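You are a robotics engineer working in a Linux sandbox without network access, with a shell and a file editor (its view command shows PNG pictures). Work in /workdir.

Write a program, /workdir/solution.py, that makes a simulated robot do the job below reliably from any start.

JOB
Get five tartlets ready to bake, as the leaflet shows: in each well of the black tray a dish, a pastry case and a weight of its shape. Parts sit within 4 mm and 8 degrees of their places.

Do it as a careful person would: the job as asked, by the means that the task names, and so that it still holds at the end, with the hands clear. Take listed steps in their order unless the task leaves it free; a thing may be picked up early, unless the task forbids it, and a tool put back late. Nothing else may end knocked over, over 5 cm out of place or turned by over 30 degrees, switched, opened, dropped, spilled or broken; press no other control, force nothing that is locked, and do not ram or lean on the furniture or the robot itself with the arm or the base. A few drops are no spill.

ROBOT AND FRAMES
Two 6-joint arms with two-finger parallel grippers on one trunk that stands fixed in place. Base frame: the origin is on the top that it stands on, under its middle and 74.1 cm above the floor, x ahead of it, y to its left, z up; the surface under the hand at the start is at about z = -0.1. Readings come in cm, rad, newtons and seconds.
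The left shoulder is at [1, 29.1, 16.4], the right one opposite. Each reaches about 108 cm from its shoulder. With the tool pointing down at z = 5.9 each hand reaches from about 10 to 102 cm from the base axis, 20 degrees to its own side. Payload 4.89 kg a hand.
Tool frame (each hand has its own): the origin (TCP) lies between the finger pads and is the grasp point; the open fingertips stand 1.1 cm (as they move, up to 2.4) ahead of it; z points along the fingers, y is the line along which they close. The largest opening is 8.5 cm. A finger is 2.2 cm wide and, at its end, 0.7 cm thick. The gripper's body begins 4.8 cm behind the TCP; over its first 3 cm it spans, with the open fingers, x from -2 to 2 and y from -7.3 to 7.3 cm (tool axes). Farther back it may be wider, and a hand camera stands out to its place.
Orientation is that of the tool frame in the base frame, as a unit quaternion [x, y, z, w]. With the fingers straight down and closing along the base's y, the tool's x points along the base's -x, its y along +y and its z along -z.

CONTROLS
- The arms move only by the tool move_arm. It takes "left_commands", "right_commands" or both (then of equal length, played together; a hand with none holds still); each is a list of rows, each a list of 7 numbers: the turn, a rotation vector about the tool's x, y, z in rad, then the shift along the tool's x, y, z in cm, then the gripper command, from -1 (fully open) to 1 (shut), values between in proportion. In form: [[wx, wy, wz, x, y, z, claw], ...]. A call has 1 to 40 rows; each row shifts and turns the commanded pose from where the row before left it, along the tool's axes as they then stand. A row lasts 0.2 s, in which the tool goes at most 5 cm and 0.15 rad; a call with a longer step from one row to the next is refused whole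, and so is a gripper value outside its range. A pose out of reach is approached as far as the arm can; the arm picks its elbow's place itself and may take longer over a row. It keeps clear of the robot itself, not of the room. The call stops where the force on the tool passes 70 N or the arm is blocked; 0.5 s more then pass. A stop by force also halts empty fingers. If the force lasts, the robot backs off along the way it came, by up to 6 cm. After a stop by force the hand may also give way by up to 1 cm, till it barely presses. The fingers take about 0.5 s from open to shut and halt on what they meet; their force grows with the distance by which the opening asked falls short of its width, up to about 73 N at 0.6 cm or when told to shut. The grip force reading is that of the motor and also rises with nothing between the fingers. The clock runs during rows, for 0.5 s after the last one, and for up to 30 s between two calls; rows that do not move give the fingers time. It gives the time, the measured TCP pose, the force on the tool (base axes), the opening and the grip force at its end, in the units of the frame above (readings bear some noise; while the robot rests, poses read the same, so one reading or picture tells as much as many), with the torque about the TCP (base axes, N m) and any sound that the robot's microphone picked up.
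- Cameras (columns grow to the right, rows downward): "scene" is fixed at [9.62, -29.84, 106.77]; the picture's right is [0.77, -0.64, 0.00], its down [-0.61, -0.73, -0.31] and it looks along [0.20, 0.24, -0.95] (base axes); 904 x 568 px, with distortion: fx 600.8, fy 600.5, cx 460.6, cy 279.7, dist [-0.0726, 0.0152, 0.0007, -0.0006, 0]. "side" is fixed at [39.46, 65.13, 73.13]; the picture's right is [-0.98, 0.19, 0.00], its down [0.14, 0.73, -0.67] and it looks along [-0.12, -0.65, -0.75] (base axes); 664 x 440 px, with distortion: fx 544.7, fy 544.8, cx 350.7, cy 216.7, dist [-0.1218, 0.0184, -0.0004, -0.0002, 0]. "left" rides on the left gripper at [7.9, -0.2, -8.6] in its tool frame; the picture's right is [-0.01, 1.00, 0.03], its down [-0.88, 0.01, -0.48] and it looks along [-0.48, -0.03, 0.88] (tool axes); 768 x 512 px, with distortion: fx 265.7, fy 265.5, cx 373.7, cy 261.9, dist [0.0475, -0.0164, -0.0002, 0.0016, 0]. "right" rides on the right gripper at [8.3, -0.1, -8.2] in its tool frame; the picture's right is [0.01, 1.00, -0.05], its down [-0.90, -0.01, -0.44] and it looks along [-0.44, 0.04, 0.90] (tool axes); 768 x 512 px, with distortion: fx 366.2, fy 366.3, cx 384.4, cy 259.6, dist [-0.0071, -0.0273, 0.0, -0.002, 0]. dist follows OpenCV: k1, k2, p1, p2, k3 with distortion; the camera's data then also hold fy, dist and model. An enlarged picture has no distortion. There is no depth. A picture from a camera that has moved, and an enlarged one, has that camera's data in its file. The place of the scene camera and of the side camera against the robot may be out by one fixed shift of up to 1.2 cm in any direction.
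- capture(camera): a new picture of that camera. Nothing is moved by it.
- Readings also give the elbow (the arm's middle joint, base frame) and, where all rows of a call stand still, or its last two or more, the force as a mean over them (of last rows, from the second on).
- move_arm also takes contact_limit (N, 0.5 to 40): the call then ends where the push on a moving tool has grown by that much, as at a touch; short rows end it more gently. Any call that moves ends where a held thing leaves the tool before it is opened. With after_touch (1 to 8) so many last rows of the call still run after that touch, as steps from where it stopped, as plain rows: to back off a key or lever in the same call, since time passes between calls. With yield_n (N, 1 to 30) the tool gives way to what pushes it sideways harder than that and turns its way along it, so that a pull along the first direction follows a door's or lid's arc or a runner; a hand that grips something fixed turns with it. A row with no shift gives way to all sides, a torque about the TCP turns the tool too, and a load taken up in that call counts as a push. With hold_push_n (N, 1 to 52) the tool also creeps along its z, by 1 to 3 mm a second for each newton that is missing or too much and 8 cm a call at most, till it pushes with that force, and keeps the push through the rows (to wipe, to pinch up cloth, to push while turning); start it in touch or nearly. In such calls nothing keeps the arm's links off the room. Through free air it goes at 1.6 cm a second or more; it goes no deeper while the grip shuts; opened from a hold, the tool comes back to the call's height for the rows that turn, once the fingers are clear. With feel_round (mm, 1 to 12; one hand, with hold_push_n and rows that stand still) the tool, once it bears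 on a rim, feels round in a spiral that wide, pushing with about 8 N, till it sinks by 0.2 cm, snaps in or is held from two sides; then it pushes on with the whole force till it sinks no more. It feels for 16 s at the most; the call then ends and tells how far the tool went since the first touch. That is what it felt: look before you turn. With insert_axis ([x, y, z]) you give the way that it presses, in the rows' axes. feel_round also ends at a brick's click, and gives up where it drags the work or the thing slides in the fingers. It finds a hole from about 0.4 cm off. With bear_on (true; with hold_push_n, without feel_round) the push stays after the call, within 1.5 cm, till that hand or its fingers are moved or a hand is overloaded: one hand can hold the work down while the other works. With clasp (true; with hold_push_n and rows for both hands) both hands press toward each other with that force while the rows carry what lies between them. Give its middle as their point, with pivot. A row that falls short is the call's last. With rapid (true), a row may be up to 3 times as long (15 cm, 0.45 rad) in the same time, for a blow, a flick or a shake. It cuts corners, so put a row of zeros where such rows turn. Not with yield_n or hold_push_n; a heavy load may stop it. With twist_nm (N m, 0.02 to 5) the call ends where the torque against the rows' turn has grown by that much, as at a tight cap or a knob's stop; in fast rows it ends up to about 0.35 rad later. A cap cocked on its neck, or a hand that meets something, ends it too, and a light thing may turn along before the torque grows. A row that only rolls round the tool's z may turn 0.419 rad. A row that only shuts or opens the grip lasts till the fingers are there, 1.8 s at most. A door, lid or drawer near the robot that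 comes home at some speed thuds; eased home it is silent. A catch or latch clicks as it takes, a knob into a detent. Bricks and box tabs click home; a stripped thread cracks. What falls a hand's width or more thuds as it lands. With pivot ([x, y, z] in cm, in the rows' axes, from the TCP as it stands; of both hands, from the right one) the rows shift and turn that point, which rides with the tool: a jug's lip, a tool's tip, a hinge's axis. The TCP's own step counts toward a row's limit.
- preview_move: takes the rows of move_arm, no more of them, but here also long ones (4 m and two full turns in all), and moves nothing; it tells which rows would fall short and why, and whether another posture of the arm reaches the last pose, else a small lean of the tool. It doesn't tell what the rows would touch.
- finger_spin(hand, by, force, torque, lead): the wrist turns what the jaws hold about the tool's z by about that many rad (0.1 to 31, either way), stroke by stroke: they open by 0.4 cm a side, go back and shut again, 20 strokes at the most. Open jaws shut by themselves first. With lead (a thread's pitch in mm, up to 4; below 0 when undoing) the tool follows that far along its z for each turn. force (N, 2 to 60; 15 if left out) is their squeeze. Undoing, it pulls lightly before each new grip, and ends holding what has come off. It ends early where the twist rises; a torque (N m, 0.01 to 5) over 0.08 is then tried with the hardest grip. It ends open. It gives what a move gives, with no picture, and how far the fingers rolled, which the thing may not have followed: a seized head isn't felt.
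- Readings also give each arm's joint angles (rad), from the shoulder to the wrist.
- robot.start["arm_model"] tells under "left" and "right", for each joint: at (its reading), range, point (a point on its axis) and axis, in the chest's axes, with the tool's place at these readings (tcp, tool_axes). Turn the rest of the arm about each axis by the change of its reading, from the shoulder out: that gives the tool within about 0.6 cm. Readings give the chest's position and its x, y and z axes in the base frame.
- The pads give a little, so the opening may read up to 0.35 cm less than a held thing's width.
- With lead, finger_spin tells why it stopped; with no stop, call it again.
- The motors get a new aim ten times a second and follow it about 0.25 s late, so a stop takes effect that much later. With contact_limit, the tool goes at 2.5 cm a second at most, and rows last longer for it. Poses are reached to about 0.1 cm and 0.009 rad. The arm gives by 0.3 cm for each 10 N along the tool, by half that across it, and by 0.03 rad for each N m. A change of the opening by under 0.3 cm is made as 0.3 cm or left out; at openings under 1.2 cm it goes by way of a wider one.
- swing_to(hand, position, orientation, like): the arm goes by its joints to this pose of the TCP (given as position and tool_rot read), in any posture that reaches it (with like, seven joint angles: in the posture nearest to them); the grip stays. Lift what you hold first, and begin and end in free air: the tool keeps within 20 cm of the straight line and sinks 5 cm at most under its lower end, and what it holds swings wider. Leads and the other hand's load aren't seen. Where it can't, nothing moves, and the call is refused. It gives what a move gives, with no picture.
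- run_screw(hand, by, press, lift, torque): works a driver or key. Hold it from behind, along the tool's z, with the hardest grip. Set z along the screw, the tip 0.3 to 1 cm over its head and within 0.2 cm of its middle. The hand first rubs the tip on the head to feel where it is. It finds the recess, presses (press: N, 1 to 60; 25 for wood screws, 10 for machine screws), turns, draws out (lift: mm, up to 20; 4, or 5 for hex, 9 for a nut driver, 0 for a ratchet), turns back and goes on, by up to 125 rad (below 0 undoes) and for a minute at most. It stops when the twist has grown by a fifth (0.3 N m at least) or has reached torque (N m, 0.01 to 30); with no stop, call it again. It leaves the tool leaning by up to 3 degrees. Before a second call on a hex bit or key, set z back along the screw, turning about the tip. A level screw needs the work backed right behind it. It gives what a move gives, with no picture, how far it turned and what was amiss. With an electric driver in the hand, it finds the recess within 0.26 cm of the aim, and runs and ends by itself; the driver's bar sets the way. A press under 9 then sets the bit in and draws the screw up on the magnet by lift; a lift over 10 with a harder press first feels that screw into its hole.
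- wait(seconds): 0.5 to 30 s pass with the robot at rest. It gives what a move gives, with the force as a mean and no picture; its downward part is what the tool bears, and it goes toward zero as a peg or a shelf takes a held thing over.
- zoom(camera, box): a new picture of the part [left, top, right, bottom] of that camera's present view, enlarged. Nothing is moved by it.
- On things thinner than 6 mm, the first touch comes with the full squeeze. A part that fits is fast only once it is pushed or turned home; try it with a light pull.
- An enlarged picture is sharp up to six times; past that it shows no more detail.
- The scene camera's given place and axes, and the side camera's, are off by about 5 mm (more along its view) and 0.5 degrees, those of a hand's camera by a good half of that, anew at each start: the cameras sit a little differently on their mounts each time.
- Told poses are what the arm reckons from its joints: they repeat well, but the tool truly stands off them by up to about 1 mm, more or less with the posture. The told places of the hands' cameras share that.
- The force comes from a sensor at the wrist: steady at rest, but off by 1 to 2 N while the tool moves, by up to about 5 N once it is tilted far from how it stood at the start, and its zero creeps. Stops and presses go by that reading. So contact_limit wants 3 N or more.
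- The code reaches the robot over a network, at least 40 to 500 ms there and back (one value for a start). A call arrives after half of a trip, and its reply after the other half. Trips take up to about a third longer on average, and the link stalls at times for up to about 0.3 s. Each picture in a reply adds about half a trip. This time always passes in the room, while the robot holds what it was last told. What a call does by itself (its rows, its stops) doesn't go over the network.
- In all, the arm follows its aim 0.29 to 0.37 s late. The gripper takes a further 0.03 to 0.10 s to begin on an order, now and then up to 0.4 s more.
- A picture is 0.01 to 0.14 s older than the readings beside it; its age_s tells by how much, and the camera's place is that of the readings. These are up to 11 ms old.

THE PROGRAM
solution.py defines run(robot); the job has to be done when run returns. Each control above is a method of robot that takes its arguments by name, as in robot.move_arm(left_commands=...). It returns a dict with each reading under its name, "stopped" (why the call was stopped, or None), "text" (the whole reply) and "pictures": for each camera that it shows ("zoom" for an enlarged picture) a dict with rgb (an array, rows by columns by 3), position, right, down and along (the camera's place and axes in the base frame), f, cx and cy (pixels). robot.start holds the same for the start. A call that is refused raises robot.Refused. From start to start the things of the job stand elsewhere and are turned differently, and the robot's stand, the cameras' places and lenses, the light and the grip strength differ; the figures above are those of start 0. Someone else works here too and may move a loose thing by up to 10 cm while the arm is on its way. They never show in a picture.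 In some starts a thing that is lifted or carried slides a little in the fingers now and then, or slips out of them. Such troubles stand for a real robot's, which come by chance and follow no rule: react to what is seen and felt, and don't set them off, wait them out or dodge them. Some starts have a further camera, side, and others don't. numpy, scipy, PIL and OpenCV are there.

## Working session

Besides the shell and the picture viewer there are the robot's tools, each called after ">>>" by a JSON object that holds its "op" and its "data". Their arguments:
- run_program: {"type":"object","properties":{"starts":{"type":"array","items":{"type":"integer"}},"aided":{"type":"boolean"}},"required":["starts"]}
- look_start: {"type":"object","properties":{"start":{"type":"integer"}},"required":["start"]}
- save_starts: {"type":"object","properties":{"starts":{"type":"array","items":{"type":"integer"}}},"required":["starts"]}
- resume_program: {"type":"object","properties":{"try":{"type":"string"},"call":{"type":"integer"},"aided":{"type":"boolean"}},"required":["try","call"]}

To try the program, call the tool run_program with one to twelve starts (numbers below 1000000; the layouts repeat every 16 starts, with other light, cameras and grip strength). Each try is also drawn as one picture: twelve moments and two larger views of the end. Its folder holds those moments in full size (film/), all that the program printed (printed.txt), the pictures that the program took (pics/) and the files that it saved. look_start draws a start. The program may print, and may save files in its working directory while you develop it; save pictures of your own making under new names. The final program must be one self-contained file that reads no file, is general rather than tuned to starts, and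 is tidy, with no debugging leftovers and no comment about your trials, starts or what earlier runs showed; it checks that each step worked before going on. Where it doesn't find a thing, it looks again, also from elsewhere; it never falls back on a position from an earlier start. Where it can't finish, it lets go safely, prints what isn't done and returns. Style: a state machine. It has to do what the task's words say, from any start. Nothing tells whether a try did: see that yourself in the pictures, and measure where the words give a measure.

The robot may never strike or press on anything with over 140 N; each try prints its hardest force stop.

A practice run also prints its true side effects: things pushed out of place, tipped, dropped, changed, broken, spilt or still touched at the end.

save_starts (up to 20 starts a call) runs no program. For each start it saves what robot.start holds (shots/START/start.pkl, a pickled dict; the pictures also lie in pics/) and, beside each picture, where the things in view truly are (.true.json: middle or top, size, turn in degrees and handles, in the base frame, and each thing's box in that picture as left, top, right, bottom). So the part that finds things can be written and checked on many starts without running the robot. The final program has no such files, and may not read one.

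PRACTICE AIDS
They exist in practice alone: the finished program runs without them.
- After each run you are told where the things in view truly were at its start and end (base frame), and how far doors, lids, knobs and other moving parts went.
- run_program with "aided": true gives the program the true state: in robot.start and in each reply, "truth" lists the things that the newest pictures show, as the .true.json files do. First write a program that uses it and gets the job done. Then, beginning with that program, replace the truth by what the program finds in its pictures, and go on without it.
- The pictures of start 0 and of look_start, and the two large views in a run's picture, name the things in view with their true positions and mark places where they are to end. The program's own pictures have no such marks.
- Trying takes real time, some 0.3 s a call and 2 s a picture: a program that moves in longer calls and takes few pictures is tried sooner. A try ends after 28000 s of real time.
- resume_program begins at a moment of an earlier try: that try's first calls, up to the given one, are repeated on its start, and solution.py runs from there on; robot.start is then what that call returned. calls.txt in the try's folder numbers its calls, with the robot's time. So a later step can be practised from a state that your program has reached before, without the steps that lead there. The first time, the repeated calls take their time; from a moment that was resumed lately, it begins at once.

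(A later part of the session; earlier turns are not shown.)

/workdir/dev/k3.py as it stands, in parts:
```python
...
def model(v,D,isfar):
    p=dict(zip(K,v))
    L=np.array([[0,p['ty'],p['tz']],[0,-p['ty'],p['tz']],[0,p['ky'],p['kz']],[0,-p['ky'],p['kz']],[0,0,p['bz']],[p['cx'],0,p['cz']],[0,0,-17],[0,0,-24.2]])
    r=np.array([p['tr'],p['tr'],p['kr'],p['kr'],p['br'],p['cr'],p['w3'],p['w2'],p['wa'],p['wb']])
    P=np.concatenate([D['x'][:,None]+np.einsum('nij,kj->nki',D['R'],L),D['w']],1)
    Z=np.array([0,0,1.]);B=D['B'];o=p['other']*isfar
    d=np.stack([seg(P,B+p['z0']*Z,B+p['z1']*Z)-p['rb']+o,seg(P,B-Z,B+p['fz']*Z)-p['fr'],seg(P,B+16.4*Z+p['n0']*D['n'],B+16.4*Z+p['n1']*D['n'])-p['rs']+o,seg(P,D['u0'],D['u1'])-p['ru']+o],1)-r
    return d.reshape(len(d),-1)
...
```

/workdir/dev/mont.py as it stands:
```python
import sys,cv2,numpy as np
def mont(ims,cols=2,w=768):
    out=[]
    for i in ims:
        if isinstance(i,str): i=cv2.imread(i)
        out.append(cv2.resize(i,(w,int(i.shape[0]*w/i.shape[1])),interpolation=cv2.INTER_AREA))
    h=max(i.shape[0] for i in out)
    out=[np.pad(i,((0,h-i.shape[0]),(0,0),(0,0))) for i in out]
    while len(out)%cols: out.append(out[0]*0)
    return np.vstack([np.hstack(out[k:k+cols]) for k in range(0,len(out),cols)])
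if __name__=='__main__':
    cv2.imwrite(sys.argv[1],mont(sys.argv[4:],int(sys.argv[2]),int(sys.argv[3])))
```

View /workdir/dev/a.png

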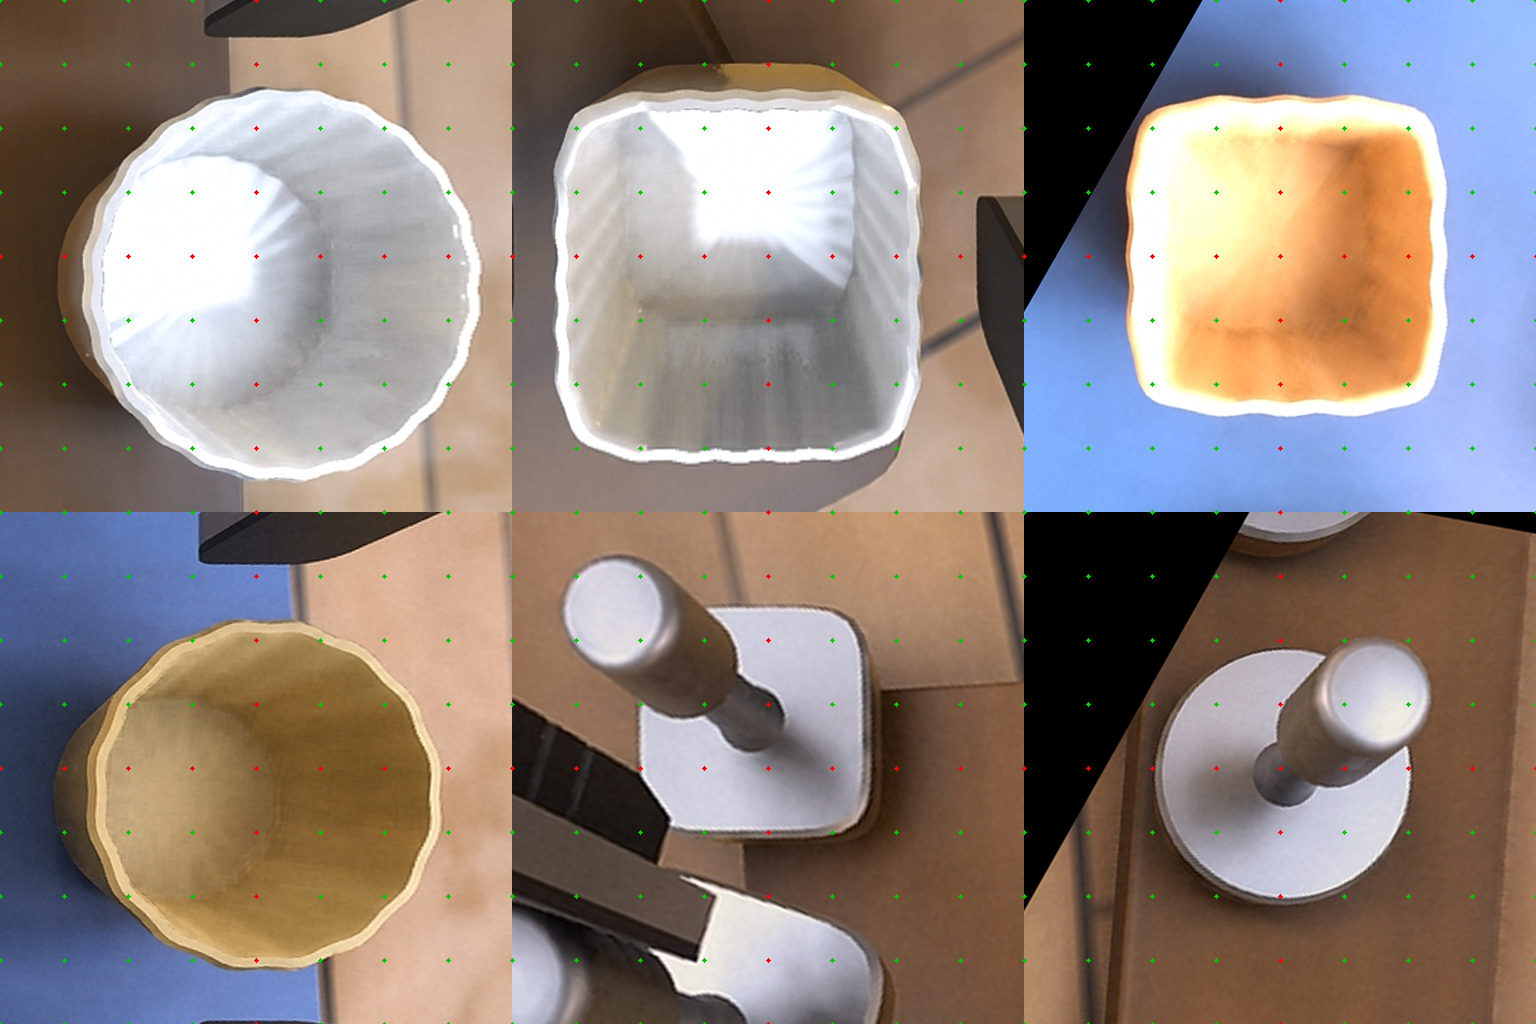

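View /workdir/dev/b.png

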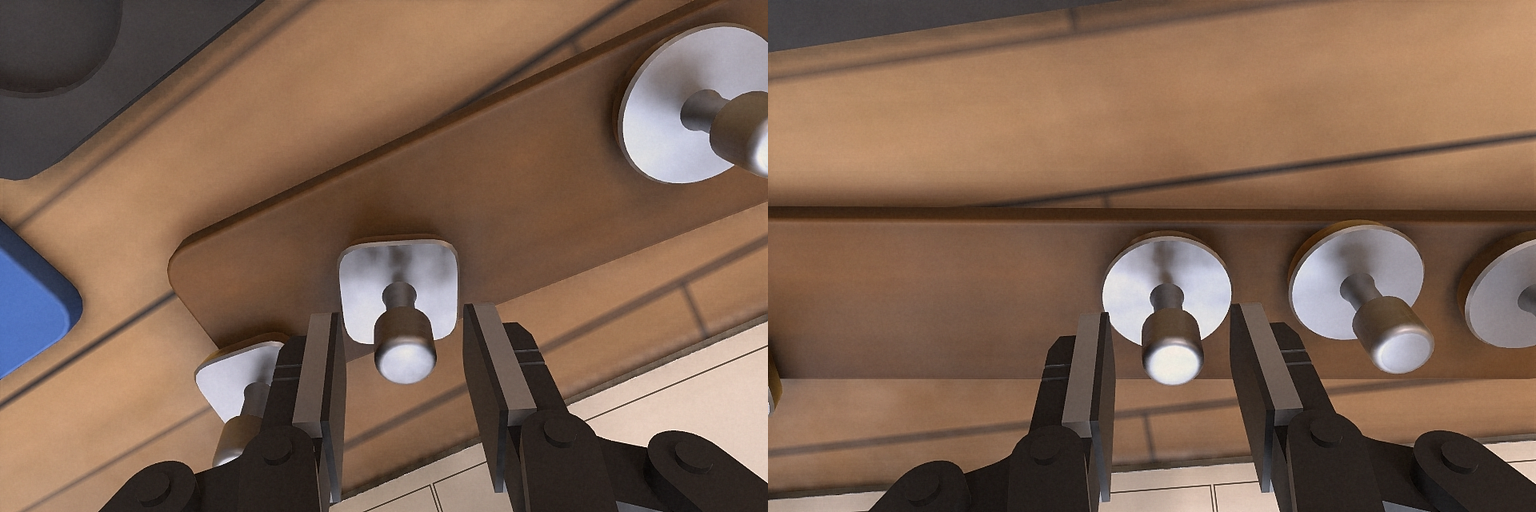

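```bash
cd /workdir && df -h . | tail -1; mkdir -p src && cat > src/a_things.py <<'E'
"""Gets five tartlets ready to bake: a dish, a pastry case and a weight in each well of the tray.

The hand cameras find every thing by fitting its outline to the edges in their pictures. A planner
picks the arm and the grasp, and a state machine (class Job) does the leaflet's steps in their order
and checks each one. Lengths are in cm, angles in rad, and poses are 4 x 4 matrices in the base frame.
"""
import itertools
from dataclasses import dataclass, field

import cv2
import numpy as np
from scipy.ndimage import gaussian_filter1d, maximum_filter
from scipy.optimize import least_squares
from scipy.spatial.transform import Rotation

# ---------------------------------------------------------------------------------------------
# Poses
# ---------------------------------------------------------------------------------------------

X, Y, Z = np.eye(3)


def pose_of(position=(0, 0, 0), turn=(0, 0, 0)):
    """The pose (or stack of poses) with this position and rotation vector."""
    position, turn = np.broadcast_arrays(np.asarray(position, float), np.asarray(turn, float))
    pose = np.tile(np.eye(4), position.shape[:-1] + (1, 1))
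    pose[..., :3, :3] = Rotation.from_rotvec(turn.copy()).as_matrix()
    pose[..., :3, 3] = position
    return pose


def tool_pose(position, yaw, lean=0.0):
    """A tool that points down; a positive lean, about its closing axis, raises its camera."""
    return pose_of(position, np.multiply.outer(yaw, Z)) @ pose_of(turn=np.multiply.outer(np.pi + lean, Y))


def shifted(pose, shift):
    return pose_of(shift) @ pose


def transform(pose, points):
    return points @ np.swapaxes(pose[..., :3, :3], -1, -2) + pose[..., None, :3, 3]


def between(a, b):
    """Pose b as seen from pose a."""
    return np.linalg.inv(a) @ b


def turn_of(pose):
    return Rotation.from_matrix(pose[..., :3, :3]).as_rotvec()


def yaw_of(pose):
    return np.arctan2(pose[..., 1, 0] - pose[..., 0, 1], pose[..., 0, 0] + pose[..., 1, 1])


def tilt_of(pose):
    return np.arccos(np.clip(np.abs(pose[..., 2, 2]), 0, 1))


def levelled(pose):
    return pose_of(pose[:3, 3], yaw_of(pose) * Z)


def wrap(angle, period=2 * np.pi):
    return (angle + period / 2) % period - period / 2


def norm(vectors):
    return np.linalg.norm(vectors, axis=-1)


def apart(a, b):
    """The distance between two poses, seen from above."""
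    return norm(a[..., :2, 3] - b[..., :2, 3])


def segment_distance(points, a, b):
    along = np.sum((points - a) * (b - a), -1) / np.sum((b - a) ** 2, -1)
    return norm(points - a - np.clip(along, 0, 1)[..., None] * (b - a))


def outline_distance(xy, half, radius):
    """Signed distance to a rectangle with round corners (a circle, if radius equals half)."""
    q = np.abs(xy) - half + np.asarray(radius)[..., None]
    return norm(np.maximum(q, 0)) + np.minimum(q.max(-1), 0) - radius


# ---------------------------------------------------------------------------------------------
# The things of the job. Each has its origin in the middle of its top.
# ---------------------------------------------------------------------------------------------

EDGE = np.dtype([("point", float, 3), ("normal", float, 3), ("centre", float, 3), ("half", float, 2),
                 ("radius", float), ("bright", float), ("trust", float), ("far_only", bool)])


def outline(centre, half, radius, count, bright, trust=1.0, far_only=False):
    """Points along a level outline. bright is +1 if it is lighter inside, -1 if darker, 0 if either.

    far_only marks outlines that are only clear on their side away from the camera.
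    """
    angle = np.linspace(0, 2 * np.pi, 361) + 1e-6
    normal = np.c_[np.cos(angle), np.sin(angle)]
    point = np.sign(normal) * (np.asarray(half) - radius) + radius * normal
    arc = np.r_[0, np.cumsum(norm(np.diff(point, axis=0)))]
    at = (np.arange(count) + 0.5) * arc[-1] / count
    edges = np.zeros(count, EDGE)
    for axis in (0, 1):
        edges["point"][:, axis] = np.interp(at, arc, point[:, axis])
        edges["normal"][:, axis] = np.interp(at, arc, normal[:, axis])
    edges["point"] += centre
    edges["centre"], edges["half"], edges["radius"] = centre, half, radius
    edges["bright"], edges["trust"], edges["far_only"] = bright, trust, far_only
    return edges


NO_BALLS = np.zeros((0, 4))


@dataclass(eq=False)
class Model:
    layer: str
    shape: str
    height: float
    edges: np.ndarray
    solids: list                  # prisms as (half width, corner radius, bottom, top); the widest first
    grip_width: float = 0.0
    blockers: np.ndarray = field(default_factory=NO_BALLS.copy)    # balls that can hide its own edges

    @property
    def name(self):
        return f"{self.shape} {self.layer}"

    @property
    def half(self):
        return self.solids[0][0]


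def cup_model(layer, shape, width, height):
    half, rim = width / 2, 0.17
    corner = half if shape == "round" else 1.1
    edges = np.r_[outline((0, 0, 0), half - 0.03, corner - 0.03, 64, +1),
                  outline((0, 0, 0), half - 0.03 - rim, corner - 0.03 - rim, 48, -1, trust=0.5)]
    return Model(layer, shape, height, edges, [(half, corner, -height, 0)], width)


def weight_model(shape, width):
    half, height, plate, knob = width / 2, 3.8, -3.3, 0.75
    corner = half if shape == "round" else 0.85
    edges = np.r_[outline((0, 0, plate), half - 0.05, corner - 0.05, 64, +1),
                  outline((0, 0, -0.05), knob - 0.1, knob - 0.1, 24, +1, trust=0.7)]
    blockers = np.array([[0, 0, z, 0.85] for z in (-0.5, -1.0, -1.5)] + [[0, 0, -2.4, 0.55]])
    return Model("weight", shape, height, edges, [(half, corner, -height, plate), (knob, knob, plate, 0)],
                 2 * knob, blockers)


LAYERS = ("dish", "case", "weight")
MODELS = {(model.layer, model.shape): model for model in (
    cup_model("dish", "round", 5.9, 2.0), cup_model("dish", "square", 5.5, 2.0),
    cup_model("case", "round", 5.4, 2.4), cup_model("case", "square", 5.0, 2.4),
    weight_model("round", 3.9), weight_model("square", 3.5))}
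SEAT_HEIGHT = {"dish": 1.33, "case": 2.08, "weight": 3.86}      # of a seated part's top over the tray's
WELLS = (("round", -8.8, 4.2), ("round", 0.0, 4.2), ("round", 8.8, 4.2),
         ("square", -4.4, -4.2), ("square", 4.4, -4.2))
WELL_MOUTH = {"round": (2.8, 2.8), "square": (2.6, 0.9)}
TRAY = Model("tray", "black", 1.1,
             np.concatenate([outline((0, 0, 0), (13.0, 8.0), 1.3, 110, -1, far_only=True)]
                            + [outline((x, y, 0), *WELL_MOUTH[shape], 24, -1, trust=0.6, far_only=True)
                               for shape, x, y in WELLS]),
             [(np.array([13.0, 8.0]), 1.3, -1.1, 0)])
E
cat > src/b_vision.py <<'E'


# ---------------------------------------------------------------------------------------------
# Fitting outlines to pictures
# ---------------------------------------------------------------------------------------------

EDGE_NOISE = 0.05


def camera_pose(picture):
    axes = np.array([picture["right"], picture["down"], picture["along"]], float).T
    return pose_of(picture["position"], Rotation.from_matrix(axes).as_rotvec())


def spread(across, up, tilt, yaw):
    """How far a pose may be off: along its own axes, then about them."""
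    return np.array([across, across, up, tilt, tilt, yaw], float)


class View:
    """An enlarged picture (which has no distortion) and the pose of its camera."""

    def __init__(self, picture, pose, blockers=NO_BALLS):
        self.image = cv2.GaussianBlur(np.log(np.asarray(picture["rgb"], np.float32) + 25), (0, 0), 0.7)
        self.focal, self.centre = picture["f"], np.array([picture["cx"], picture["cy"]]) - 0.5
        self.pose, self.blockers = pose, blockers

    @property
    def eye(self):
        return self.pose[:3, 3]

    def project(self, points):
        local = (points - self.eye) @ self.pose[:3, :3]
        return local[..., :2] / np.maximum(local[..., 2:], 1e-3) * self.focal + self.centre

    def covers(self, points):
        pixels = self.project(points)
        return np.all((pixels > 2) & (pixels < np.array(self.image.shape[1::-1]) - 3), -1)

    def shows(self, points, blockers=NO_BALLS):
        """Which points lie in the picture and behind none of the blocking balls."""
        balls = np.r_[self.blockers, blockers]
        crossed = segment_distance(balls[:, :3], self.eye, points[:, None]) < balls[:, 3]
        outside = norm(points[:, None] - balls[:, :3]) > balls[:, 3] + 0.3
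        return self.covers(points) & ~np.any(crossed & outside, 1)

    def colours(self, points):
        """The logarithm of the colour at these points in space."""
        pixels = self.project(points).reshape(len(points), -1, 2).astype(np.float32)
        return cv2.remap(self.image, pixels, None, cv2.INTER_LINEAR,
                         borderMode=cv2.BORDER_REPLICATE).reshape(points.shape)

    def slide(self, point, height):
        """The point at this height that looks the same as the given one."""
        return self.eye + (point - self.eye) * (height - self.eye[2]) / (point[2] - self.eye[2])


@dataclass(eq=False)
class Sighting:
    """A model as fitted to one view. score is the share of its visible outline that edges confirm."""
    model: Model
    view: View
    pose: np.ndarray
    score: float = 0.0
    visible: float = 0.0
    edges: np.ndarray = None
    rays: np.ndarray = None
    weights: np.ndarray = None


def misfit(edges, pose, scale, eye, rays):
    """How far outside its outline each ray passes."""
    start, rays = (eye - pose[:3, 3]) @ pose[:3, :3] / scale - edges["centre"], rays @ pose[:3, :3]
    hit = start[:, :2] - rays[:, :2] * (start[:, 2] / np.minimum(rays[:, 2], -1e-3))[:, None]
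    return outline_distance(hit, edges["half"], edges["radius"])


def find_edges(view, points, normals, tangents, bright, reach):
    """The four strongest edges that cross each normal within reach: their offsets and strengths."""
    step = max(0.02, 0.5 * np.median(norm(points - view.eye)) / view.focal)
    offsets = np.arange(-reach - 4 * step, reach + 4 * step, step)
    lanes = np.array([-2, -1, 0, 1, 2])[:, None] * 1.5 * step
    colours = view.colours(points[:, None, None] + offsets[:, None, None] * normals[:, None, None]
                           + lanes * tangents[:, None, None])
    across = gaussian_filter1d(colours.mean(2), 1.2, axis=1, order=1)
    along = gaussian_filter1d(colours[:, :, 3] - colours[:, :, 1], 1.2, axis=1) / 3
    contrast = norm(across) + 1e-6
    agrees = -across.sum(-1) / (np.sqrt(3) * contrast) * bright[:, None]
    strength = contrast / (contrast + 0.015) * contrast ** 2 / (contrast ** 2 + 2 * norm(along) ** 2)
    strength *= np.clip(1 + 0.7 * agrees, 0.3, 1)
    before, here, after = contrast[:, :-2], contrast[:, 1:-1], contrast[:, 2:]
    strength = strength[:, 1:-1] * ((here > before) & (here >= after))
    exact = offsets[1:-1] + step * np.clip(0.5 * (after - before) / (2 * here - before - after + 1e-9), -1, 1)
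    best = np.argsort(-strength, 1)[:, :4]
    return np.take_along_axis(exact, best, 1), np.take_along_axis(strength, best, 1)


def best_change(slopes, offsets, strengths, trust, done, limits, guesses):
    """The change of pose that the edges support best, and each point's edge and support after it.

    Each guess starts from a few edges drawn at random, and then settles on the edges near it.
    """
    count = len(slopes)
    rng = np.random.default_rng(0)
    rows = np.arange(count)
    outer = (slopes[:, :, None] * slopes[:, None]).reshape(count, -1)

    def solve(weights, targets, noise):
        pull = (noise / limits) ** 2
        matrix = (weights @ outer).reshape(-1, 6, 6) + np.diag(pull)
        return np.linalg.solve(matrix, (-(weights * targets) @ slopes - pull * done)[..., None])[..., 0]

    def support(changes, noise):
        near = strengths * np.exp(-0.5 * ((offsets + (changes @ slopes.T)[..., None]) / noise) ** 2)
        return offsets[rows, near.argmax(-1)], near.max(-1)

    drawn = (strengths ** 2 * rng.random((guesses,) + strengths.shape)).argmax(-1)
    chosen = rng.random((guesses, count)) < rng.uniform(3, 9, (guesses, 1)) * trust / trust.sum()
    chosen[0] = False
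    changes = solve(chosen * 1.0, offsets[rows, drawn], 2 * EDGE_NOISE)
    changes[0] = 0
    for noise in EDGE_NOISE * np.array([2, 1.5, 1.5, 1, 1]):
        targets, weights = support(changes, noise)
        changes = solve(weights * trust, targets, 2 * noise)
    targets, weights = support(changes, 1.3 * EDGE_NOISE)
    merit = weights @ trust / trust.sum() - 0.01 * np.sum(((done + changes) / limits) ** 2, 1)
    best = merit.argmax()
    return changes[best], targets[best], weights[best]


def match(view, model, pose, limits, reach, scale=1.0, guesses=150):
    """Fits the model to the edges that lie within reach of its outline at the given pose."""
    done = np.zeros(6)
    for reach, guesses in ((reach, guesses), (min(reach, 0.4), guesses // 3), (0.2, 1)):
        placed = pose @ np.diag([scale, scale, scale, 1])
        points, normals = transform(placed, model.edges["point"]), model.edges["normal"] @ pose[:3, :3].T
        clear = ~model.edges["far_only"] | (np.sum(normals * (points - view.eye), 1) > 0)
        seen = clear & view.shows(points, np.c_[transform(placed, model.blockers[:, :3]), model.blockers[:, 3]])
        if seen.sum() < 16:
            return Sighting(model, view, pose)
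        edges, points, normals = model.edges[seen], points[seen], normals[seen]
        offsets, strengths = find_edges(view, points, normals, np.cross(pose[:3, 2], normals),
                                        edges["bright"], reach)
        probes = pose @ pose_of(1e-3 * np.eye(7, 3), 1e-3 * np.eye(7, 3, -3))
        misfits = np.array([misfit(edges, probe, scale, view.eye, points - view.eye) for probe in probes])
        change, targets, weights = best_change((misfits[:6] - misfits[6]).T / 1e-3, offsets, strengths,
                                               edges["trust"], done, limits, guesses)
        done += change
        pose = pose @ pose_of(change[:3], change[3:])
    weights = weights * edges["trust"]
    return Sighting(model, view, pose, weights.sum() / edges["trust"].sum(), seen.sum() / clear.sum(),
                    edges, points + targets[:, None] * normals - view.eye, weights)


def fuse(sightings, pose, limits, scale=1.0, scale_limit=0.02):
    """The pose and size that suit several sightings of one thing. Each camera may be a little off."""
    def unpack(x):
        return pose @ pose_of(x[:3] * limits[:3], x[3:6] * limits[3:]), scale + x[6] * scale_limit

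    def residuals(x):
        fitted, size = unpack(x)
        out = [x]
        for sighting, error in zip(sightings, x[7:].reshape(-1, 3)):
            eye = sighting.view.eye
            eye = eye + error * 1.5e-4 * norm(eye - pose[:3, 3]) ** 2
            out.append(misfit(sighting.edges, fitted, size, eye, sighting.rays)
                       * np.sqrt(sighting.weights) / (2 * EDGE_NOISE))
        return np.concatenate(out)

    fits = []
    for sighting in sightings[-3:]:
        first = between(pose, sighting.pose)
        start = np.zeros(7 + 3 * len(sightings))
        start[:5] = np.r_[first[:3, 3], np.cross(Z, first[:3, 2])[:2]] / limits[:5]
        fits.append(least_squares(residuals, start, method="lm", max_nfev=20 * len(start)))
    return unpack(min(fits, key=lambda fit: fit.cost).x)
E
cat > dev/lib.py <<'E'
import glob,sys,pickle,time
for f in sorted(glob.glob('/workdir/src/[a-y]_*.py')): exec(compile(open(f).read(),f,'exec'))
from mont import mont
np.set_printoptions(precision=2,suppress=True,linewidth=200)
def img(v): return np.clip(np.exp(v.image)-25,0,255).astype(np.uint8)[...,::-1].copy()
def draw(im,s,text=''):
    v=s.view
    if s.edges is not None:
        for p,w,t in zip(v.project(transform(s.pose,s.edges['point'])),s.weights,s.edges['trust']):
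            cv2.circle(im,tuple((p*16).round().astype(int)),20,(0,255,0) if w/t>0.35 else (0,0,255),-1,cv2.LINE_AA,4)
    if text:
        p=v.project(s.pose[:3,3]).astype(int)
        cv2.putText(im,text,(int(p[0])-25,int(p[1])),0,0.45,(0,0,0),3); cv2.putText(im,text,(int(p[0])-25,int(p[1])),0,0.45,(0,255,255),1)
    return im
def tmodel(t):
    w=t['name'].split()
    return TRAY if w[-1]=='tray' else MODELS.get((w[-1],w[0]))
def tpose(t):
    m=tmodel(t); return pose_of(np.array(t['centre'])+[0,0,m.height/2],np.radians(t['yaw'])*Z)
E
cat > dev/t1.py <<'E'
from lib import *
L=pickle.load(open('../runs/003_start16/log.pkl','rb'))
ims=[]
for i,l in enumerate(L):
    if 'dist' in l['pic']: continue
    v=View(l['pic'],camera_pose(l['pic'])); im=img(v)
    for t in l['truth']:
        m=tmodel(t); p=tpose(t); t0=time.time()
        s=match(v,m,p,spread(0.5,0.5,0.1 if m is not TRAY else 0.01,0.1),1.0)
        if s.visible>0.6 or (m is TRAY and s.visible>0.2):
            draw(im,s); R=Rotation.from_quat(l['st'][l['cam']+'_tool_rot']).as_matrix()
            print(i,l['cam'],l['tag'],m.name,round(s.score,2),round(s.visible,2),(s.pose-p)[:3,3]@R,np.degrees([tilt_of(s.pose),wrap(yaw_of(s.pose)-yaw_of(p))]),round(time.time()-t0,3))
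    ims.append(im)
cv2.imwrite('a.png',mont([ims[i] for i in (0,3,5,7,8,9,10,13,14)],3,600))
E
cd dev; python3 t1.py
```

```text
/dev/vda        252G  1.7G   80G   2% /
1 left at round dish 0.75 1.0 [-0.03 -0.42 -0.4 ] [1.52 0.02] 0.025
2 left held round dish 0.72 1.0 [-0.15 -0.42 -0.29] [ 0.17 -0.  ] 0.023
4 left after black tray 0.7 0.42 [-0.08 -0.45 -0.27] [ 0.09 -0.22] 0.018
4 left after round dish 0.66 1.0 [ 0.14 -0.45 -0.53] [0.35 0.  ] 0.022
4 left after round dish 0.7 0.79 [ 0.01 -0.52 -0.48] [0.67 0.  ] 0.018
6 left at square dish 0.74 1.0 [-0.01 -0.46 -0.34] [1.32 0.26] 0.022
7 left held square dish 0.7 1.0 [-0.06 -0.42 -0.26] [ 1.51 -0.06] 0.026
9 left after black tray 0.44 0.51 [ 0.05 -0.44 -0.27] [ 0.03 -0.47] 0.018
9 left after square dish 0.64 1.0 [ 0.06 -0.45 -0.4 ] [ 0.62 -0.14] 0.022
11 right at round case 0.79 1.0 [-0.08 -0.4  -0.14] [0.32 0.  ] 0.023
12 right held round case 0.78 1.0 [-0.31 -0.31  0.2 ] [2.18 0.01] 0.023
12 right held round case 0.8 1.0 [ 0.03 -0.37 -0.27] [ 0.84 -0.01] 0.022
14 right after black tray 0.7 0.45 [-0.09 -0.37 -0.08] [ 0.07 -0.25] 0.018
14 right after round dish 0.81 1.0 [ 0.08 -0.36 -0.36] [6.16 0.06] 0.024
14 right after round case 0.79 1.0 [-0.04 -0.39 -0.19] [0.63 0.  ] 0.024
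16 right at square weight 0.48 0.86 [-0.05 -0.27 -0.28] [4.86 2.15] 0.016
16 right at square weight 0.87 0.88 [ 0.12 -0.33 -0.29] [ 4.19 -0.35] 0.016
17 right held round weight 0.89 0.86 [ 0.05 -0.48 -0.36] [ 2.98 -0.  ] 0.016
17 right held square weight 0.77 0.86 [-0.33 -0.5   0.09] [3.75 0.06] 0.016
17 right held square weight 0.7 0.88 [-0.14 -0.34 -0.1 ] [ 0.74 -0.35] 0.016
19 right after black tray 0.55 0.66 [-0.01 -0.45 -0.22] [ 0.14 -0.21] 0.021
19 right after round dish 0.45 0.81 [ 0.19 -0.42 -0.26] [1.5  0.02] 0.019
19 right after round case 0.46 0.7 [-0.04 -0.4  -0.17] [ 1.04 -0.  ] 0.017
19 right after square dish 0.69 1.0 [ 0.04 -0.36 -0.14] [ 0.42 -0.12] 0.022
19 right after square weight 0.81 0.88 [-0.09 -0.38 -0.12] [ 1.91 -0.35] 0.017
21 right at round weight 0.86 0.86 [ 0.15 -0.29 -0.34] [4.29 0.  ] 0.016
21 right at round weight 0.85 0.86 [ 0.03 -0.36 -0.27] [4.88 0.01] 0.016
22 right held round weight 0.79 0.8 [ 0.07 -0.5  -0.54] [1.42 0.01] 0.014
22 right held round weight 0.7 0.86 [ 0.11 -0.31 -0.28] [3.86 0.  ] 0.016
22 right held round weight 0.87 0.88 [ 0.03 -0.4  -0.32] [3.42 0.01] 0.015
24 right after black tray 0.67 0.46 [-0.08 -0.36 -0.09] [ 0.11 -0.32] 0.017
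24 right after round dish 0.79 1.0 [ 0.09 -0.35 -0.38] [6.49 0.07] 0.022
24 right after round case 0.81 1.0 [ 0.66 -0.48 -0.88] [ 6.73 -0.03] 0.023
24 right after round weight 0.88 0.88 [-0.09 -0.32 -0.11] [3.26 0.04] 0.016
24 right after square weight 0.79 0.74 [ 0.01 -0.3  -0.26] [ 2.77 -0.34] 0.013
```

View /workdir/dev/a.png

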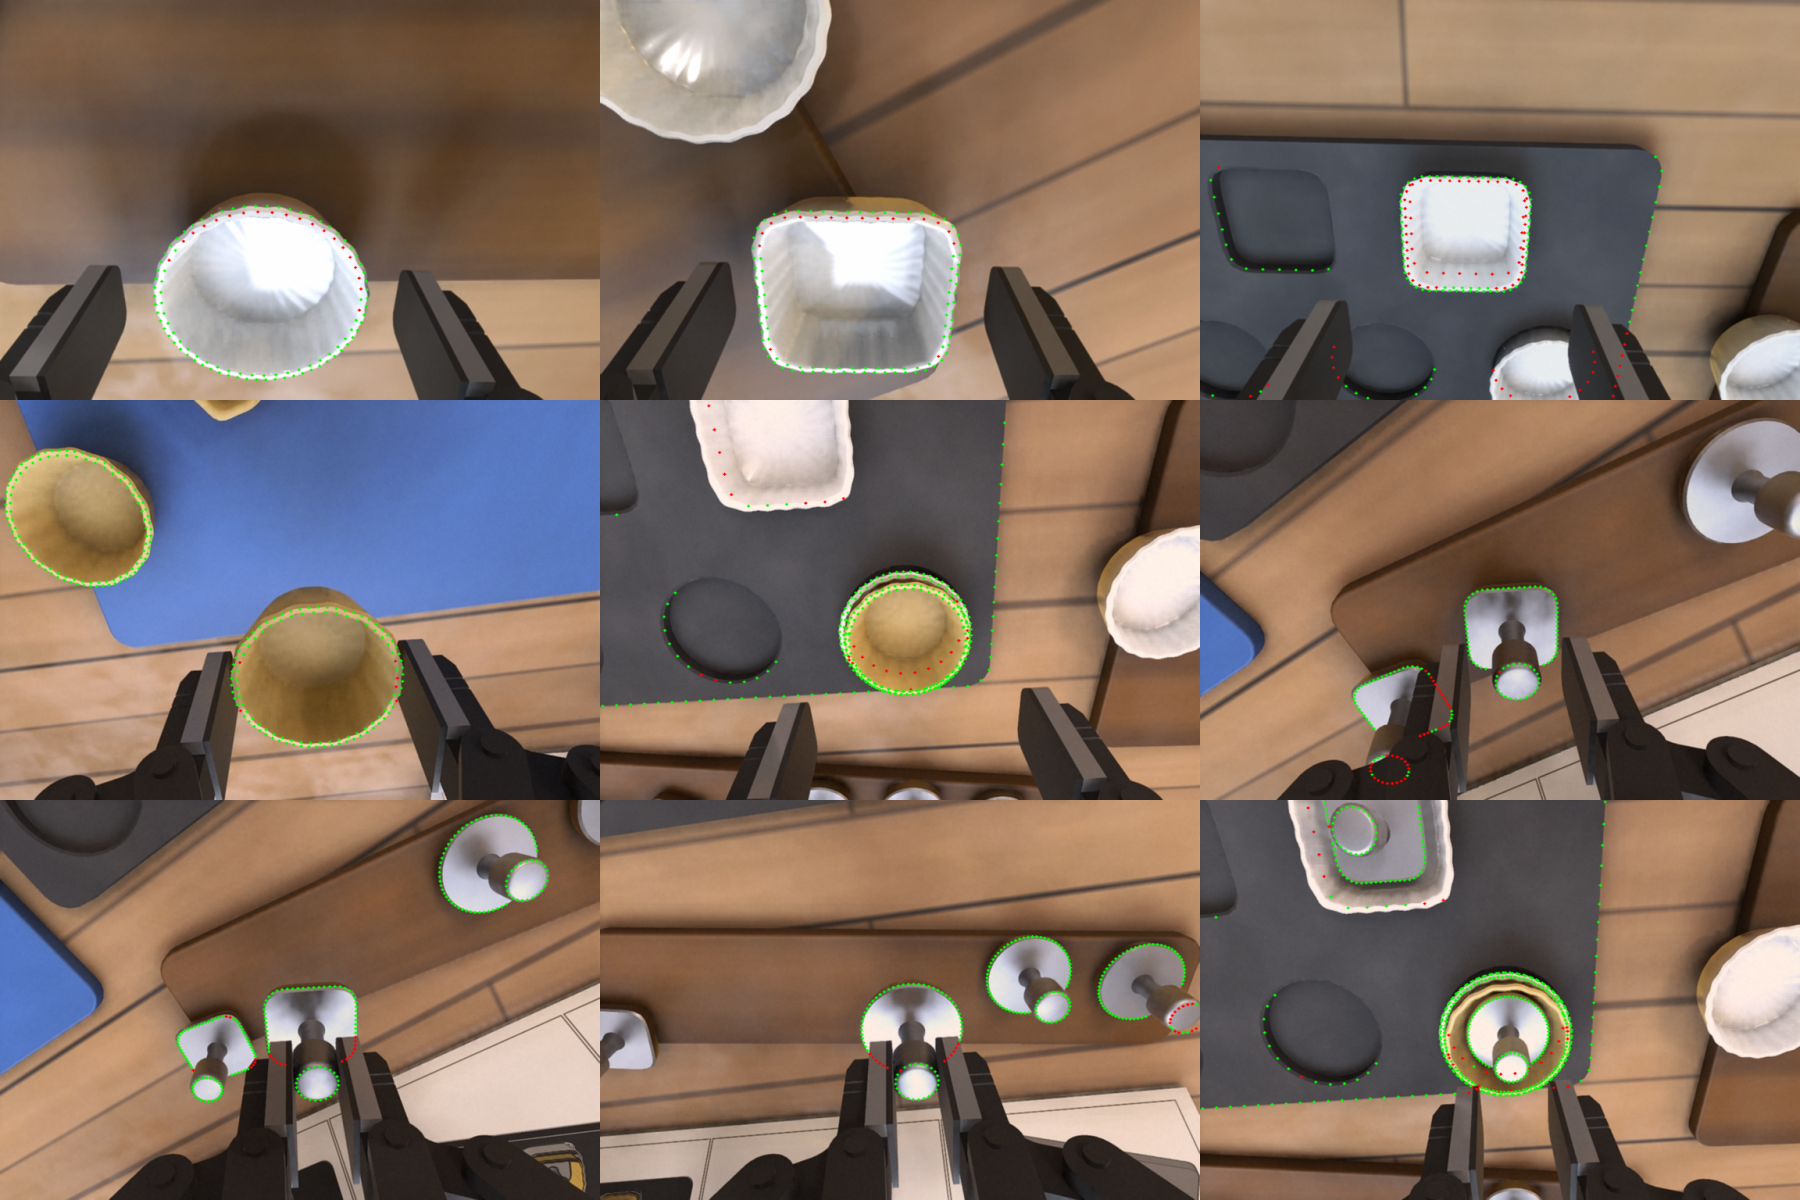

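```bash
cd /workdir && cat > src/d_arm.py <<'E'


# ---------------------------------------------------------------------------------------------
# The arms
# ---------------------------------------------------------------------------------------------

SHOULDER_OFFSET, UPPER_ARM, FOREARM, FOREARM_OFFSET = 13.8, 42.5, 39.2, 0.7
WRIST_OFFSET, WRIST_LINK, TOOL_LENGTH = 13.4, 10.0, 24.2
FULL_OPENING, PAD_HALF_WIDTH = 8.5, 1.1
MAST = (13 * Z, np.array([-20.0, 0, 80]), 5.5)
TRUNK = ((-Z, 8 * Z, 5.5), (12 * Z - 8 * X, 12 * Z + 4.5 * X, 3.5), MAST)
MAX_ROWS, MAX_TURN = 40, 0.14


def fingertip(opening):
    """How far the fingertips stand ahead of the TCP at this opening."""
    return np.interp(opening, [1.2, 3.0, 4.3, 5.5, 7.0, 8.5], [2.41, 2.32, 2.18, 1.97, 1.61, 1.05])


def hand_balls(opening):
    """The hand's shape as balls (x, y, z, radius) in the tool frame."""
    tip, side = fingertip(opening), opening / 2
    finger = [(x, side + 0.35, tip - back, 0.4) for x in (-0.75, 0, 0.75) for back in (0.35, 1.0)]
    finger += [(x, side + 0.75, tip - back, 0.8) for x in (-0.4, 0.4) for back in (1.8, 3.0)]
    finger += [(0, side + 1.3, tip - 4.4, 1.4), (0, 0.6 * side + 3.0, -6.2, 2.0)]
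    body = [(0, 0, -9, 4.2), (0, 0, -13, 4.2), (0, 0, -18, 4.5), (0, 0, -24, 5.0), (8.5, 0, -9.5, 3.0)]
    return np.r_[finger, np.multiply(finger, (1, -1, 1, 1)), body]


def line(a, b, count=8):
    """Poses on the straight way from a to b, both included."""
    share = np.linspace(0, 1, count)[:, None]
    change = between(a, b)
    return a @ pose_of(share * change[:3, 3], share * turn_of(change))


def resample(path, step, turn, ease=False):
    """Poses along a path, no more than a step and a turn apart; ease starts and ends it gently."""
    moves = between(path[:-1], path[1:])
    shifts, turns = moves[:, :3, 3], turn_of(moves)
    effort = np.r_[0, np.cumsum(np.maximum(norm(shifts) / step, norm(turns) / turn) + 1e-9)]
    pace = np.ones(int(np.ceil(effort[-1])))
    if ease:
        pace = np.convolve(pace, np.ones(3))
    place = np.interp(np.r_[0, np.cumsum(pace)] / pace.sum() * effort[-1], effort, np.arange(len(path)))
    index = np.minimum(place.astype(int), len(moves) - 1)
    share = (place - index)[:, None]
    return path[index] @ pose_of(share * shifts[index], share * turns[index])


class Camera:
    """Takes enlarged pictures of a region in space."""

    def __init__(self, robot, name):
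        picture = robot.start["pictures"][name]
        self.robot, self.name, self.first_pose = robot, name, camera_pose(picture)
        self.focal, self.centre = picture["f"], np.array([picture["cx"], picture["cy"]])
        self.size = np.array(picture["rgb"].shape[1::-1])

    def enlarge(self, pose, points):
        """A picture of these points, from the camera standing at the given pose."""
        local = transform(np.linalg.inv(pose), points)
        pixels = np.clip(local[:, :2] / np.maximum(local[:, 2:], 1) * self.focal + self.centre, 0, self.size)
        half = self.size / 2 * np.clip(np.max(np.ptp(pixels, axis=0) / self.size), 0.25, 1)
        middle = np.clip((pixels.min(0) + pixels.max(0)) / 2, half, self.size - half)
        box = [int(round(value)) for value in np.r_[middle - half, middle + half]]
        return self.robot.zoom(camera=self.name, box=box)["pictures"]["zoom"]


class Arm:
    """One arm with its gripper and camera. aim is the tool pose that it was last told."""

    def __init__(self, robot, name):
        model = robot.start["arm_model"][name]
        self.robot, self.name, self.reply = robot, name, robot.start
        self.hub = np.add(model["point"][0], robot.start["chest position"])
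        self.inward = -np.sign(self.hub[1])
        self.ranges = np.delete(model["range"], 2, 0)
        self.aim, self.opening = self.measured, FULL_OPENING
        self.camera = Camera(robot, name)
        self.mount = between(self.measured, self.camera.first_pose)
        self.correction = np.eye(4)
        self.ready_pose = tool_pose((36, -22 * self.inward, 30), 0.3 * self.inward)
        self.rest_pose = tool_pose((0, -23 * self.inward, 58), 1.1 * self.inward)
        self.other = None

    @property
    def measured(self):
        return pose_of(self.reply[f"{self.name}_position"],
                       Rotation.from_quat(self.reply[f"{self.name}_tool_rot"]).as_rotvec())

    @property
    def width(self):
        return self.reply[f"{self.name}_width"]

    @property
    def grip_force(self):
        return self.reply[f"{self.name}_gripper_force"]

    def posture(self, poses):
        """For each tool pose: the joint angles, the shoulder's axis, and the upper arm and forearm."""
        tool_x, tool_z = poses[:, :3, 0], poses[:, :3, 2]
        wrist = poses[:, :3, 3] - TOOL_LENGTH * tool_z - self.hub
        heading = (np.arctan2(wrist[:, 1], wrist[:, 0])
                   - self.inward * np.arcsin(np.minimum(WRIST_OFFSET / norm(wrist[:, :2]), 1)))
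        ahead = np.c_[np.cos(heading), np.sin(heading), 0 * heading]
        axis = self.inward * np.cross(Z, ahead)
        link = self.inward * np.cross(tool_z, axis)
        link /= norm(link)[:, None]
        out, up = np.sum((wrist - WRIST_LINK * link) * ahead, 1), (wrist - WRIST_LINK * link)[:, 2]
        elbow = np.arccos(np.clip((out ** 2 + up ** 2 - UPPER_ARM ** 2 - FOREARM ** 2)
                                  / (2 * UPPER_ARM * FOREARM), -1, 1))
        shoulder = np.arctan2(out, up) - np.arctan2(FOREARM * np.sin(elbow), UPPER_ARM + FOREARM * np.cos(elbow))
        pitch = np.arctan2(link[:, 2], np.sum(link * ahead, 1)) + shoulder + elbow
        swing = np.arccos(np.clip(-np.sum(axis * tool_z, 1), -1, 1))
        roll = np.arctan2(np.sum(np.cross(tool_x, link) * tool_z, 1), -np.sum(link * tool_x, 1))
        joints = np.c_[self.inward * heading, shoulder, elbow, pitch, swing, self.inward * roll]
        upper, fore = (length * (np.sin(angle)[:, None] * ahead + np.cos(angle)[:, None] * Z)
                       for length, angle in ((UPPER_ARM, shoulder), (FOREARM, shoulder + elbow)))
        return joints, axis[:, None], upper[:, None], fore[:, None]

    def keep_out(self, axis, upper):
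        """The capsules round this arm's foot, shoulder and upper arm that no hand may enter."""
        shoulder = self.hub + SHOULDER_OFFSET * axis
        return [(self.hub - 17.4 * Z, self.hub - 12 * Z, 10.5), (self.hub - 6.6 * Z, self.hub + Z, 8.5),
                (self.hub + 3 * axis, self.hub + 14.6 * axis, 8.2), (shoulder, shoulder + upper, 9.5)]

    def slack(self, poses, opening):
        """About how many cm each tool pose lies within the arm's reach, with the other arm at rest."""
        joints, axis, upper, fore = self.posture(poses)
        to_ends = np.minimum(joints - self.ranges[:, 0], self.ranges[:, 1] - joints).min(1)
        to_singular = np.minimum(joints[:, 2], np.pi / 2 - np.abs(joints[:, 4] - np.pi / 2)) - 0.4
        tip, knuckle = opening / 2 + 0.2, opening / 4 + 3.0
        balls = np.array([(0, tip, 0.4, 0.7), (0, -tip, 0.4, 0.7), (0, knuckle, -5.2, 1.8),
                          (0, -knuckle, -5.2, 1.8), (0, 0, -10.6, 4.9), (0, 0, -17, 3.7),
                          (0, 0, -TOOL_LENGTH, 3.9), (7.9, 0, -10.5, 1.2)])
        hand = transform(poses, balls[:, :3])
        elbow = self.hub + upper + FOREARM_OFFSET * axis
        points = np.concatenate([hand, elbow + fore, elbow + fore + (WRIST_OFFSET - FOREARM_OFFSET) * axis], 1)
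        radii = np.r_[balls[:, 3], 6.0, 4.3]
        resting = self.other.rest_pose[:3, 3]
        capsules = (self.keep_out(axis, upper) + [(resting + 4 * Z, resting + 25 * Z, 11.0), *TRUNK]
                    + self.other.keep_out(*self.other.posture(self.other.rest_pose[None])[1:3]))
        slacks = [(segment_distance(points, a, b) - radius - radii).min(1) for a, b, radius in capsules]
        slacks += [segment_distance(hand[:, -1:], elbow, elbow + fore)[:, 0] - 9.0,
                   segment_distance(self.hub + upper + SHOULDER_OFFSET * axis, *MAST[:2])[:, 0] - MAST[2] - 6.0,
                   20 * (to_ends - 0.05), 20 * to_singular]
        return np.min(slacks, 0)

    def commands(self, poses):
        moves = between(poses[:-1], poses[1:])
        claw = np.full(len(moves), np.clip(1 - 2 * self.opening / FULL_OPENING, -1, 1))
        return {f"{self.name}_commands": np.c_[turn_of(moves), moves[:, :3, 3], claw].tolist()}

    def can_follow(self, path):
        """Asks the robot whether it reaches all of a path that begins at the present aim."""
        poses = resample(path, 8.0, 0.4)[:MAX_ROWS + 1]
        return "fall short" not in self.robot.preview_move(**self.commands(poses))["text"]

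    def follow(self, path, step=4.5, **options):
        """Moves along a path that begins at the present aim. Tells whether the tool got to its end."""
        poses = resample(path, step, MAX_TURN, ease=step > 1)
        for first in range(0, len(poses) - 1, MAX_ROWS):
            piece = poses[first:first + MAX_ROWS + 1]
            self.reply = self.robot.move_arm(**self.commands(piece), **options)
            error = between(piece[-1], self.measured)
            if self.reply["stopped"] or norm(error[:3, 3]) > 0.35 or norm(turn_of(error)) > 0.04:
                self.aim = self.measured
                return False
            self.aim = piece[-1]
        return True

    def go(self, pose, step=4.5, **options):
        return self.follow(line(self.aim, pose), step, **options)

    def set_opening(self, opening):
        opening = min(opening, FULL_OPENING)
        if abs(opening - self.opening) > 0.29:
            self.opening = opening
            self.reply = self.robot.move_arm(**self.commands(np.array([self.aim, self.aim])))

    def look(self, points):
        """A view of these points by the hand's camera."""
        picture = self.camera.enlarge(self.measured @ self.mount, points)
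        told = camera_pose(picture)
        balls = hand_balls(self.width)[:-1]
        balls[:, :3] = transform(told @ np.linalg.inv(self.mount), balls[:, :3])
        return View(picture, told @ self.correction, balls)

    def tool_in(self, view):
        """The tool's pose when the hand's camera took this view."""
        return view.pose @ np.linalg.inv(self.mount @ self.correction)
E
cat > dev/rec.py <<'E'

# ---- development only: recording wrapper
import pickle as _pk, time as _tm
class _Rec:
    def __init__(s,robot):
        s._r=robot; s.start=robot.start; s.Refused=robot.Refused; s.log=[]; s.truth=robot.start.get('truth'); s.t=0
        s.log.append(dict(call='start',kw={},reply={k:v for k,v in robot.start.items() if k!='pictures'},pics={c:{k:(v.shape if k=='rgb' else v) for k,v in p.items()} for c,p in robot.start['pictures'].items()}))
        s.tag=''; s.notes=open('notes.txt','w')
    def note(s,*a): print(f'[{len(s.log)-1} t={s.t:.0f}]',*a,file=s.notes,flush=True)
    def __getattr__(s,n):
        f=getattr(s._r,n)
        def call(**kw):
            r=f(**kw); s.t=r.get('t',s.t)
            if r.get('pictures') and r.get('truth') is not None: s.truth=r['truth']
            s.log.append(dict(call=n,kw=kw,tag=s.tag,reply={k:v for k,v in r.items() if k!='pictures'},pics={c:{k:v for k,v in p.items() if k!='rgb'} for c,p in r.get('pictures',{}).items()}))
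            if r.get('stopped'): s.note('STOP',r['stopped'][:110])
            if n=='preview_move' and 'fall short' in r['text']: s.note('PREVIEW',r['text'][:170])
            for k in r:
                if 'sound' in k or 'heard' in k or 'microph' in k: s.note('SOUND',k,r[k])
            return r
        return call
    def save(s): _pk.dump(s.log,open('log.pkl','wb'))
E
cat > dev/exp4.py <<'E'
def run(robot):
    R=_Rec(robot)
    arms=[Arm(R,'left'),Arm(R,'right')]; arms[0].other,arms[1].other=arms[1],arms[0]
    for a in arms:
        up=shifted(a.aim,(0,0,36-a.aim[2,3]))
        path=np.r_[line(a.aim,up),line(up,a.ready_pose)]
        if a.name=='right': path=np.r_[path,line(a.ready_pose,a.rest_pose)]
        R.note(a.follow(path),a.slack(path,8.5).min())
    for a in arms:
        if a.name=='right': R.note(a.go(a.ready_pose))
        for x,y in ((38,46),(32,26),(39,12),(30,-4)):
            y*=-a.inward
            p=tool_pose((x,y,27),0.0,0.45)
            sl=a.slack(line(a.aim,p),8.5).min()
            R.note(a.go(p),sl,between(p,a.measured)[:3,3])
            R.tag='survey'; a.look(np.array([[xx,y+dy,0] for xx in (6,50) for dy in (-20,20)]))
            if x in (38,32):
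                R.tag='pads'; a.look(transform(a.measured,np.array([[1.1,yy,zz] for yy in (-5.8,5.8) for zz in (-3.2,2.5)])))
        R.note(a.follow(np.r_[line(a.aim,a.ready_pose),line(a.ready_pose,a.rest_pose)]))
    R.tag='scene'; c=Camera(R,'scene'); c.enlarge(c.first_pose,np.array([[xx,dy,0] for xx in (6,50) for dy in (-55,55)]))
    R.save()
E
cat src/[a-d]_*.py dev/rec.py dev/exp4.py > solution.py
```

```text
(no output)
```

>>> {"op": "run_program", "data": {"starts": [12], "aided": true}}

```text
start 12: the program ran to its end; ended at 44 s after 26 calls; force stops 0; side effects: none; picture: runs/006_start12/film.png
truly, at the start (base frame, cm): tartlet tray middle [27.5, 8.1, -0.1], turned -96.0 degrees; round tartlet dish middle [40.7, 31.0, 1.0], turned 20.0 degrees; round pastry case middle [37.2, -13.8, 1.2], turned 170.0 degrees; round pastry weight middle [45.8, 20.2, 2.2], turned 79.0 degrees; round tartlet dish middle [26.1, 52.3, 0.8], turned 164.0 degrees; round pastry case middle [13.0, -29.7, 0.5], turned -1.0 degrees; round pastry weight middle [41.2, 5.1, 2.2], turned -165.0 degrees; round tartlet dish middle [27.9, 23.3, 1.4], turned -46.0 degrees; round pastry case middle [25.8, -10.5, 1.5], turned -32.0 degrees; round pastry weight middle [45.0, -5.9, 1.7], turned 83.0 degrees; square tartlet dish middle [31.4, -33.0, 1.3], turned 128.0 degrees; square pastry case middle [38.0, 47.8, 1.5], turned 108.0 degrees; square pastry weight middle [38.5, 20.0, 1.7], turned -112.0 degrees; square tartlet dish middle [21.0, 37.2, 1.0], turned -176.0 degrees; square pastry case middle [15.4, -8.7, 0.5], turned 67.0 degrees; square pastry weight middle [38.4, -2.0, 2.2], turned 149.0 degrees
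truly, at the end (base frame, cm): tartlet tray middle [27.5, 8.1, -0.1], turned -96.0 degrees; round tartlet dish middle [40.7, 31.0, 1.0], turned 20.0 degrees; round pastry case middle [37.2, -13.8, 1.2], turned 170.0 degrees; round pastry weight middle [45.8, 20.2, 2.2], turned 79.0 degrees; round tartlet dish middle [26.1, 52.3, 0.8], turned 164.0 degrees; round pastry case middle [13.0, -29.7, 0.5], turned -1.0 degrees; round pastry weight middle [41.2, 5.1, 2.2], turned -165.0 degrees; round tartlet dish middle [27.9, 23.3, 1.4], turned -46.0 degrees; round pastry case middle [25.8, -10.5, 1.5], turned -32.0 degrees; round pastry weight middle [45.0, -5.9, 1.7], turned 83.0 degrees; square tartlet dish middle [31.4, -33.0, 1.3], turned 128.0 degrees; square pastry case middle [38.0, 47.8, 1.5], turned 108.0 degrees; square pastry weight middle [38.5, 20.0, 1.7], turned -112.0 degrees; square tartlet dish middle [21.0, 37.2, 1.0], turned -176.0 degrees; square pastry case middle [15.4, -8.7, 0.5], turned 67.0 degrees; square pastry weight middle [38.4, -2.0, 2.2], turned 149.0 degrees
```

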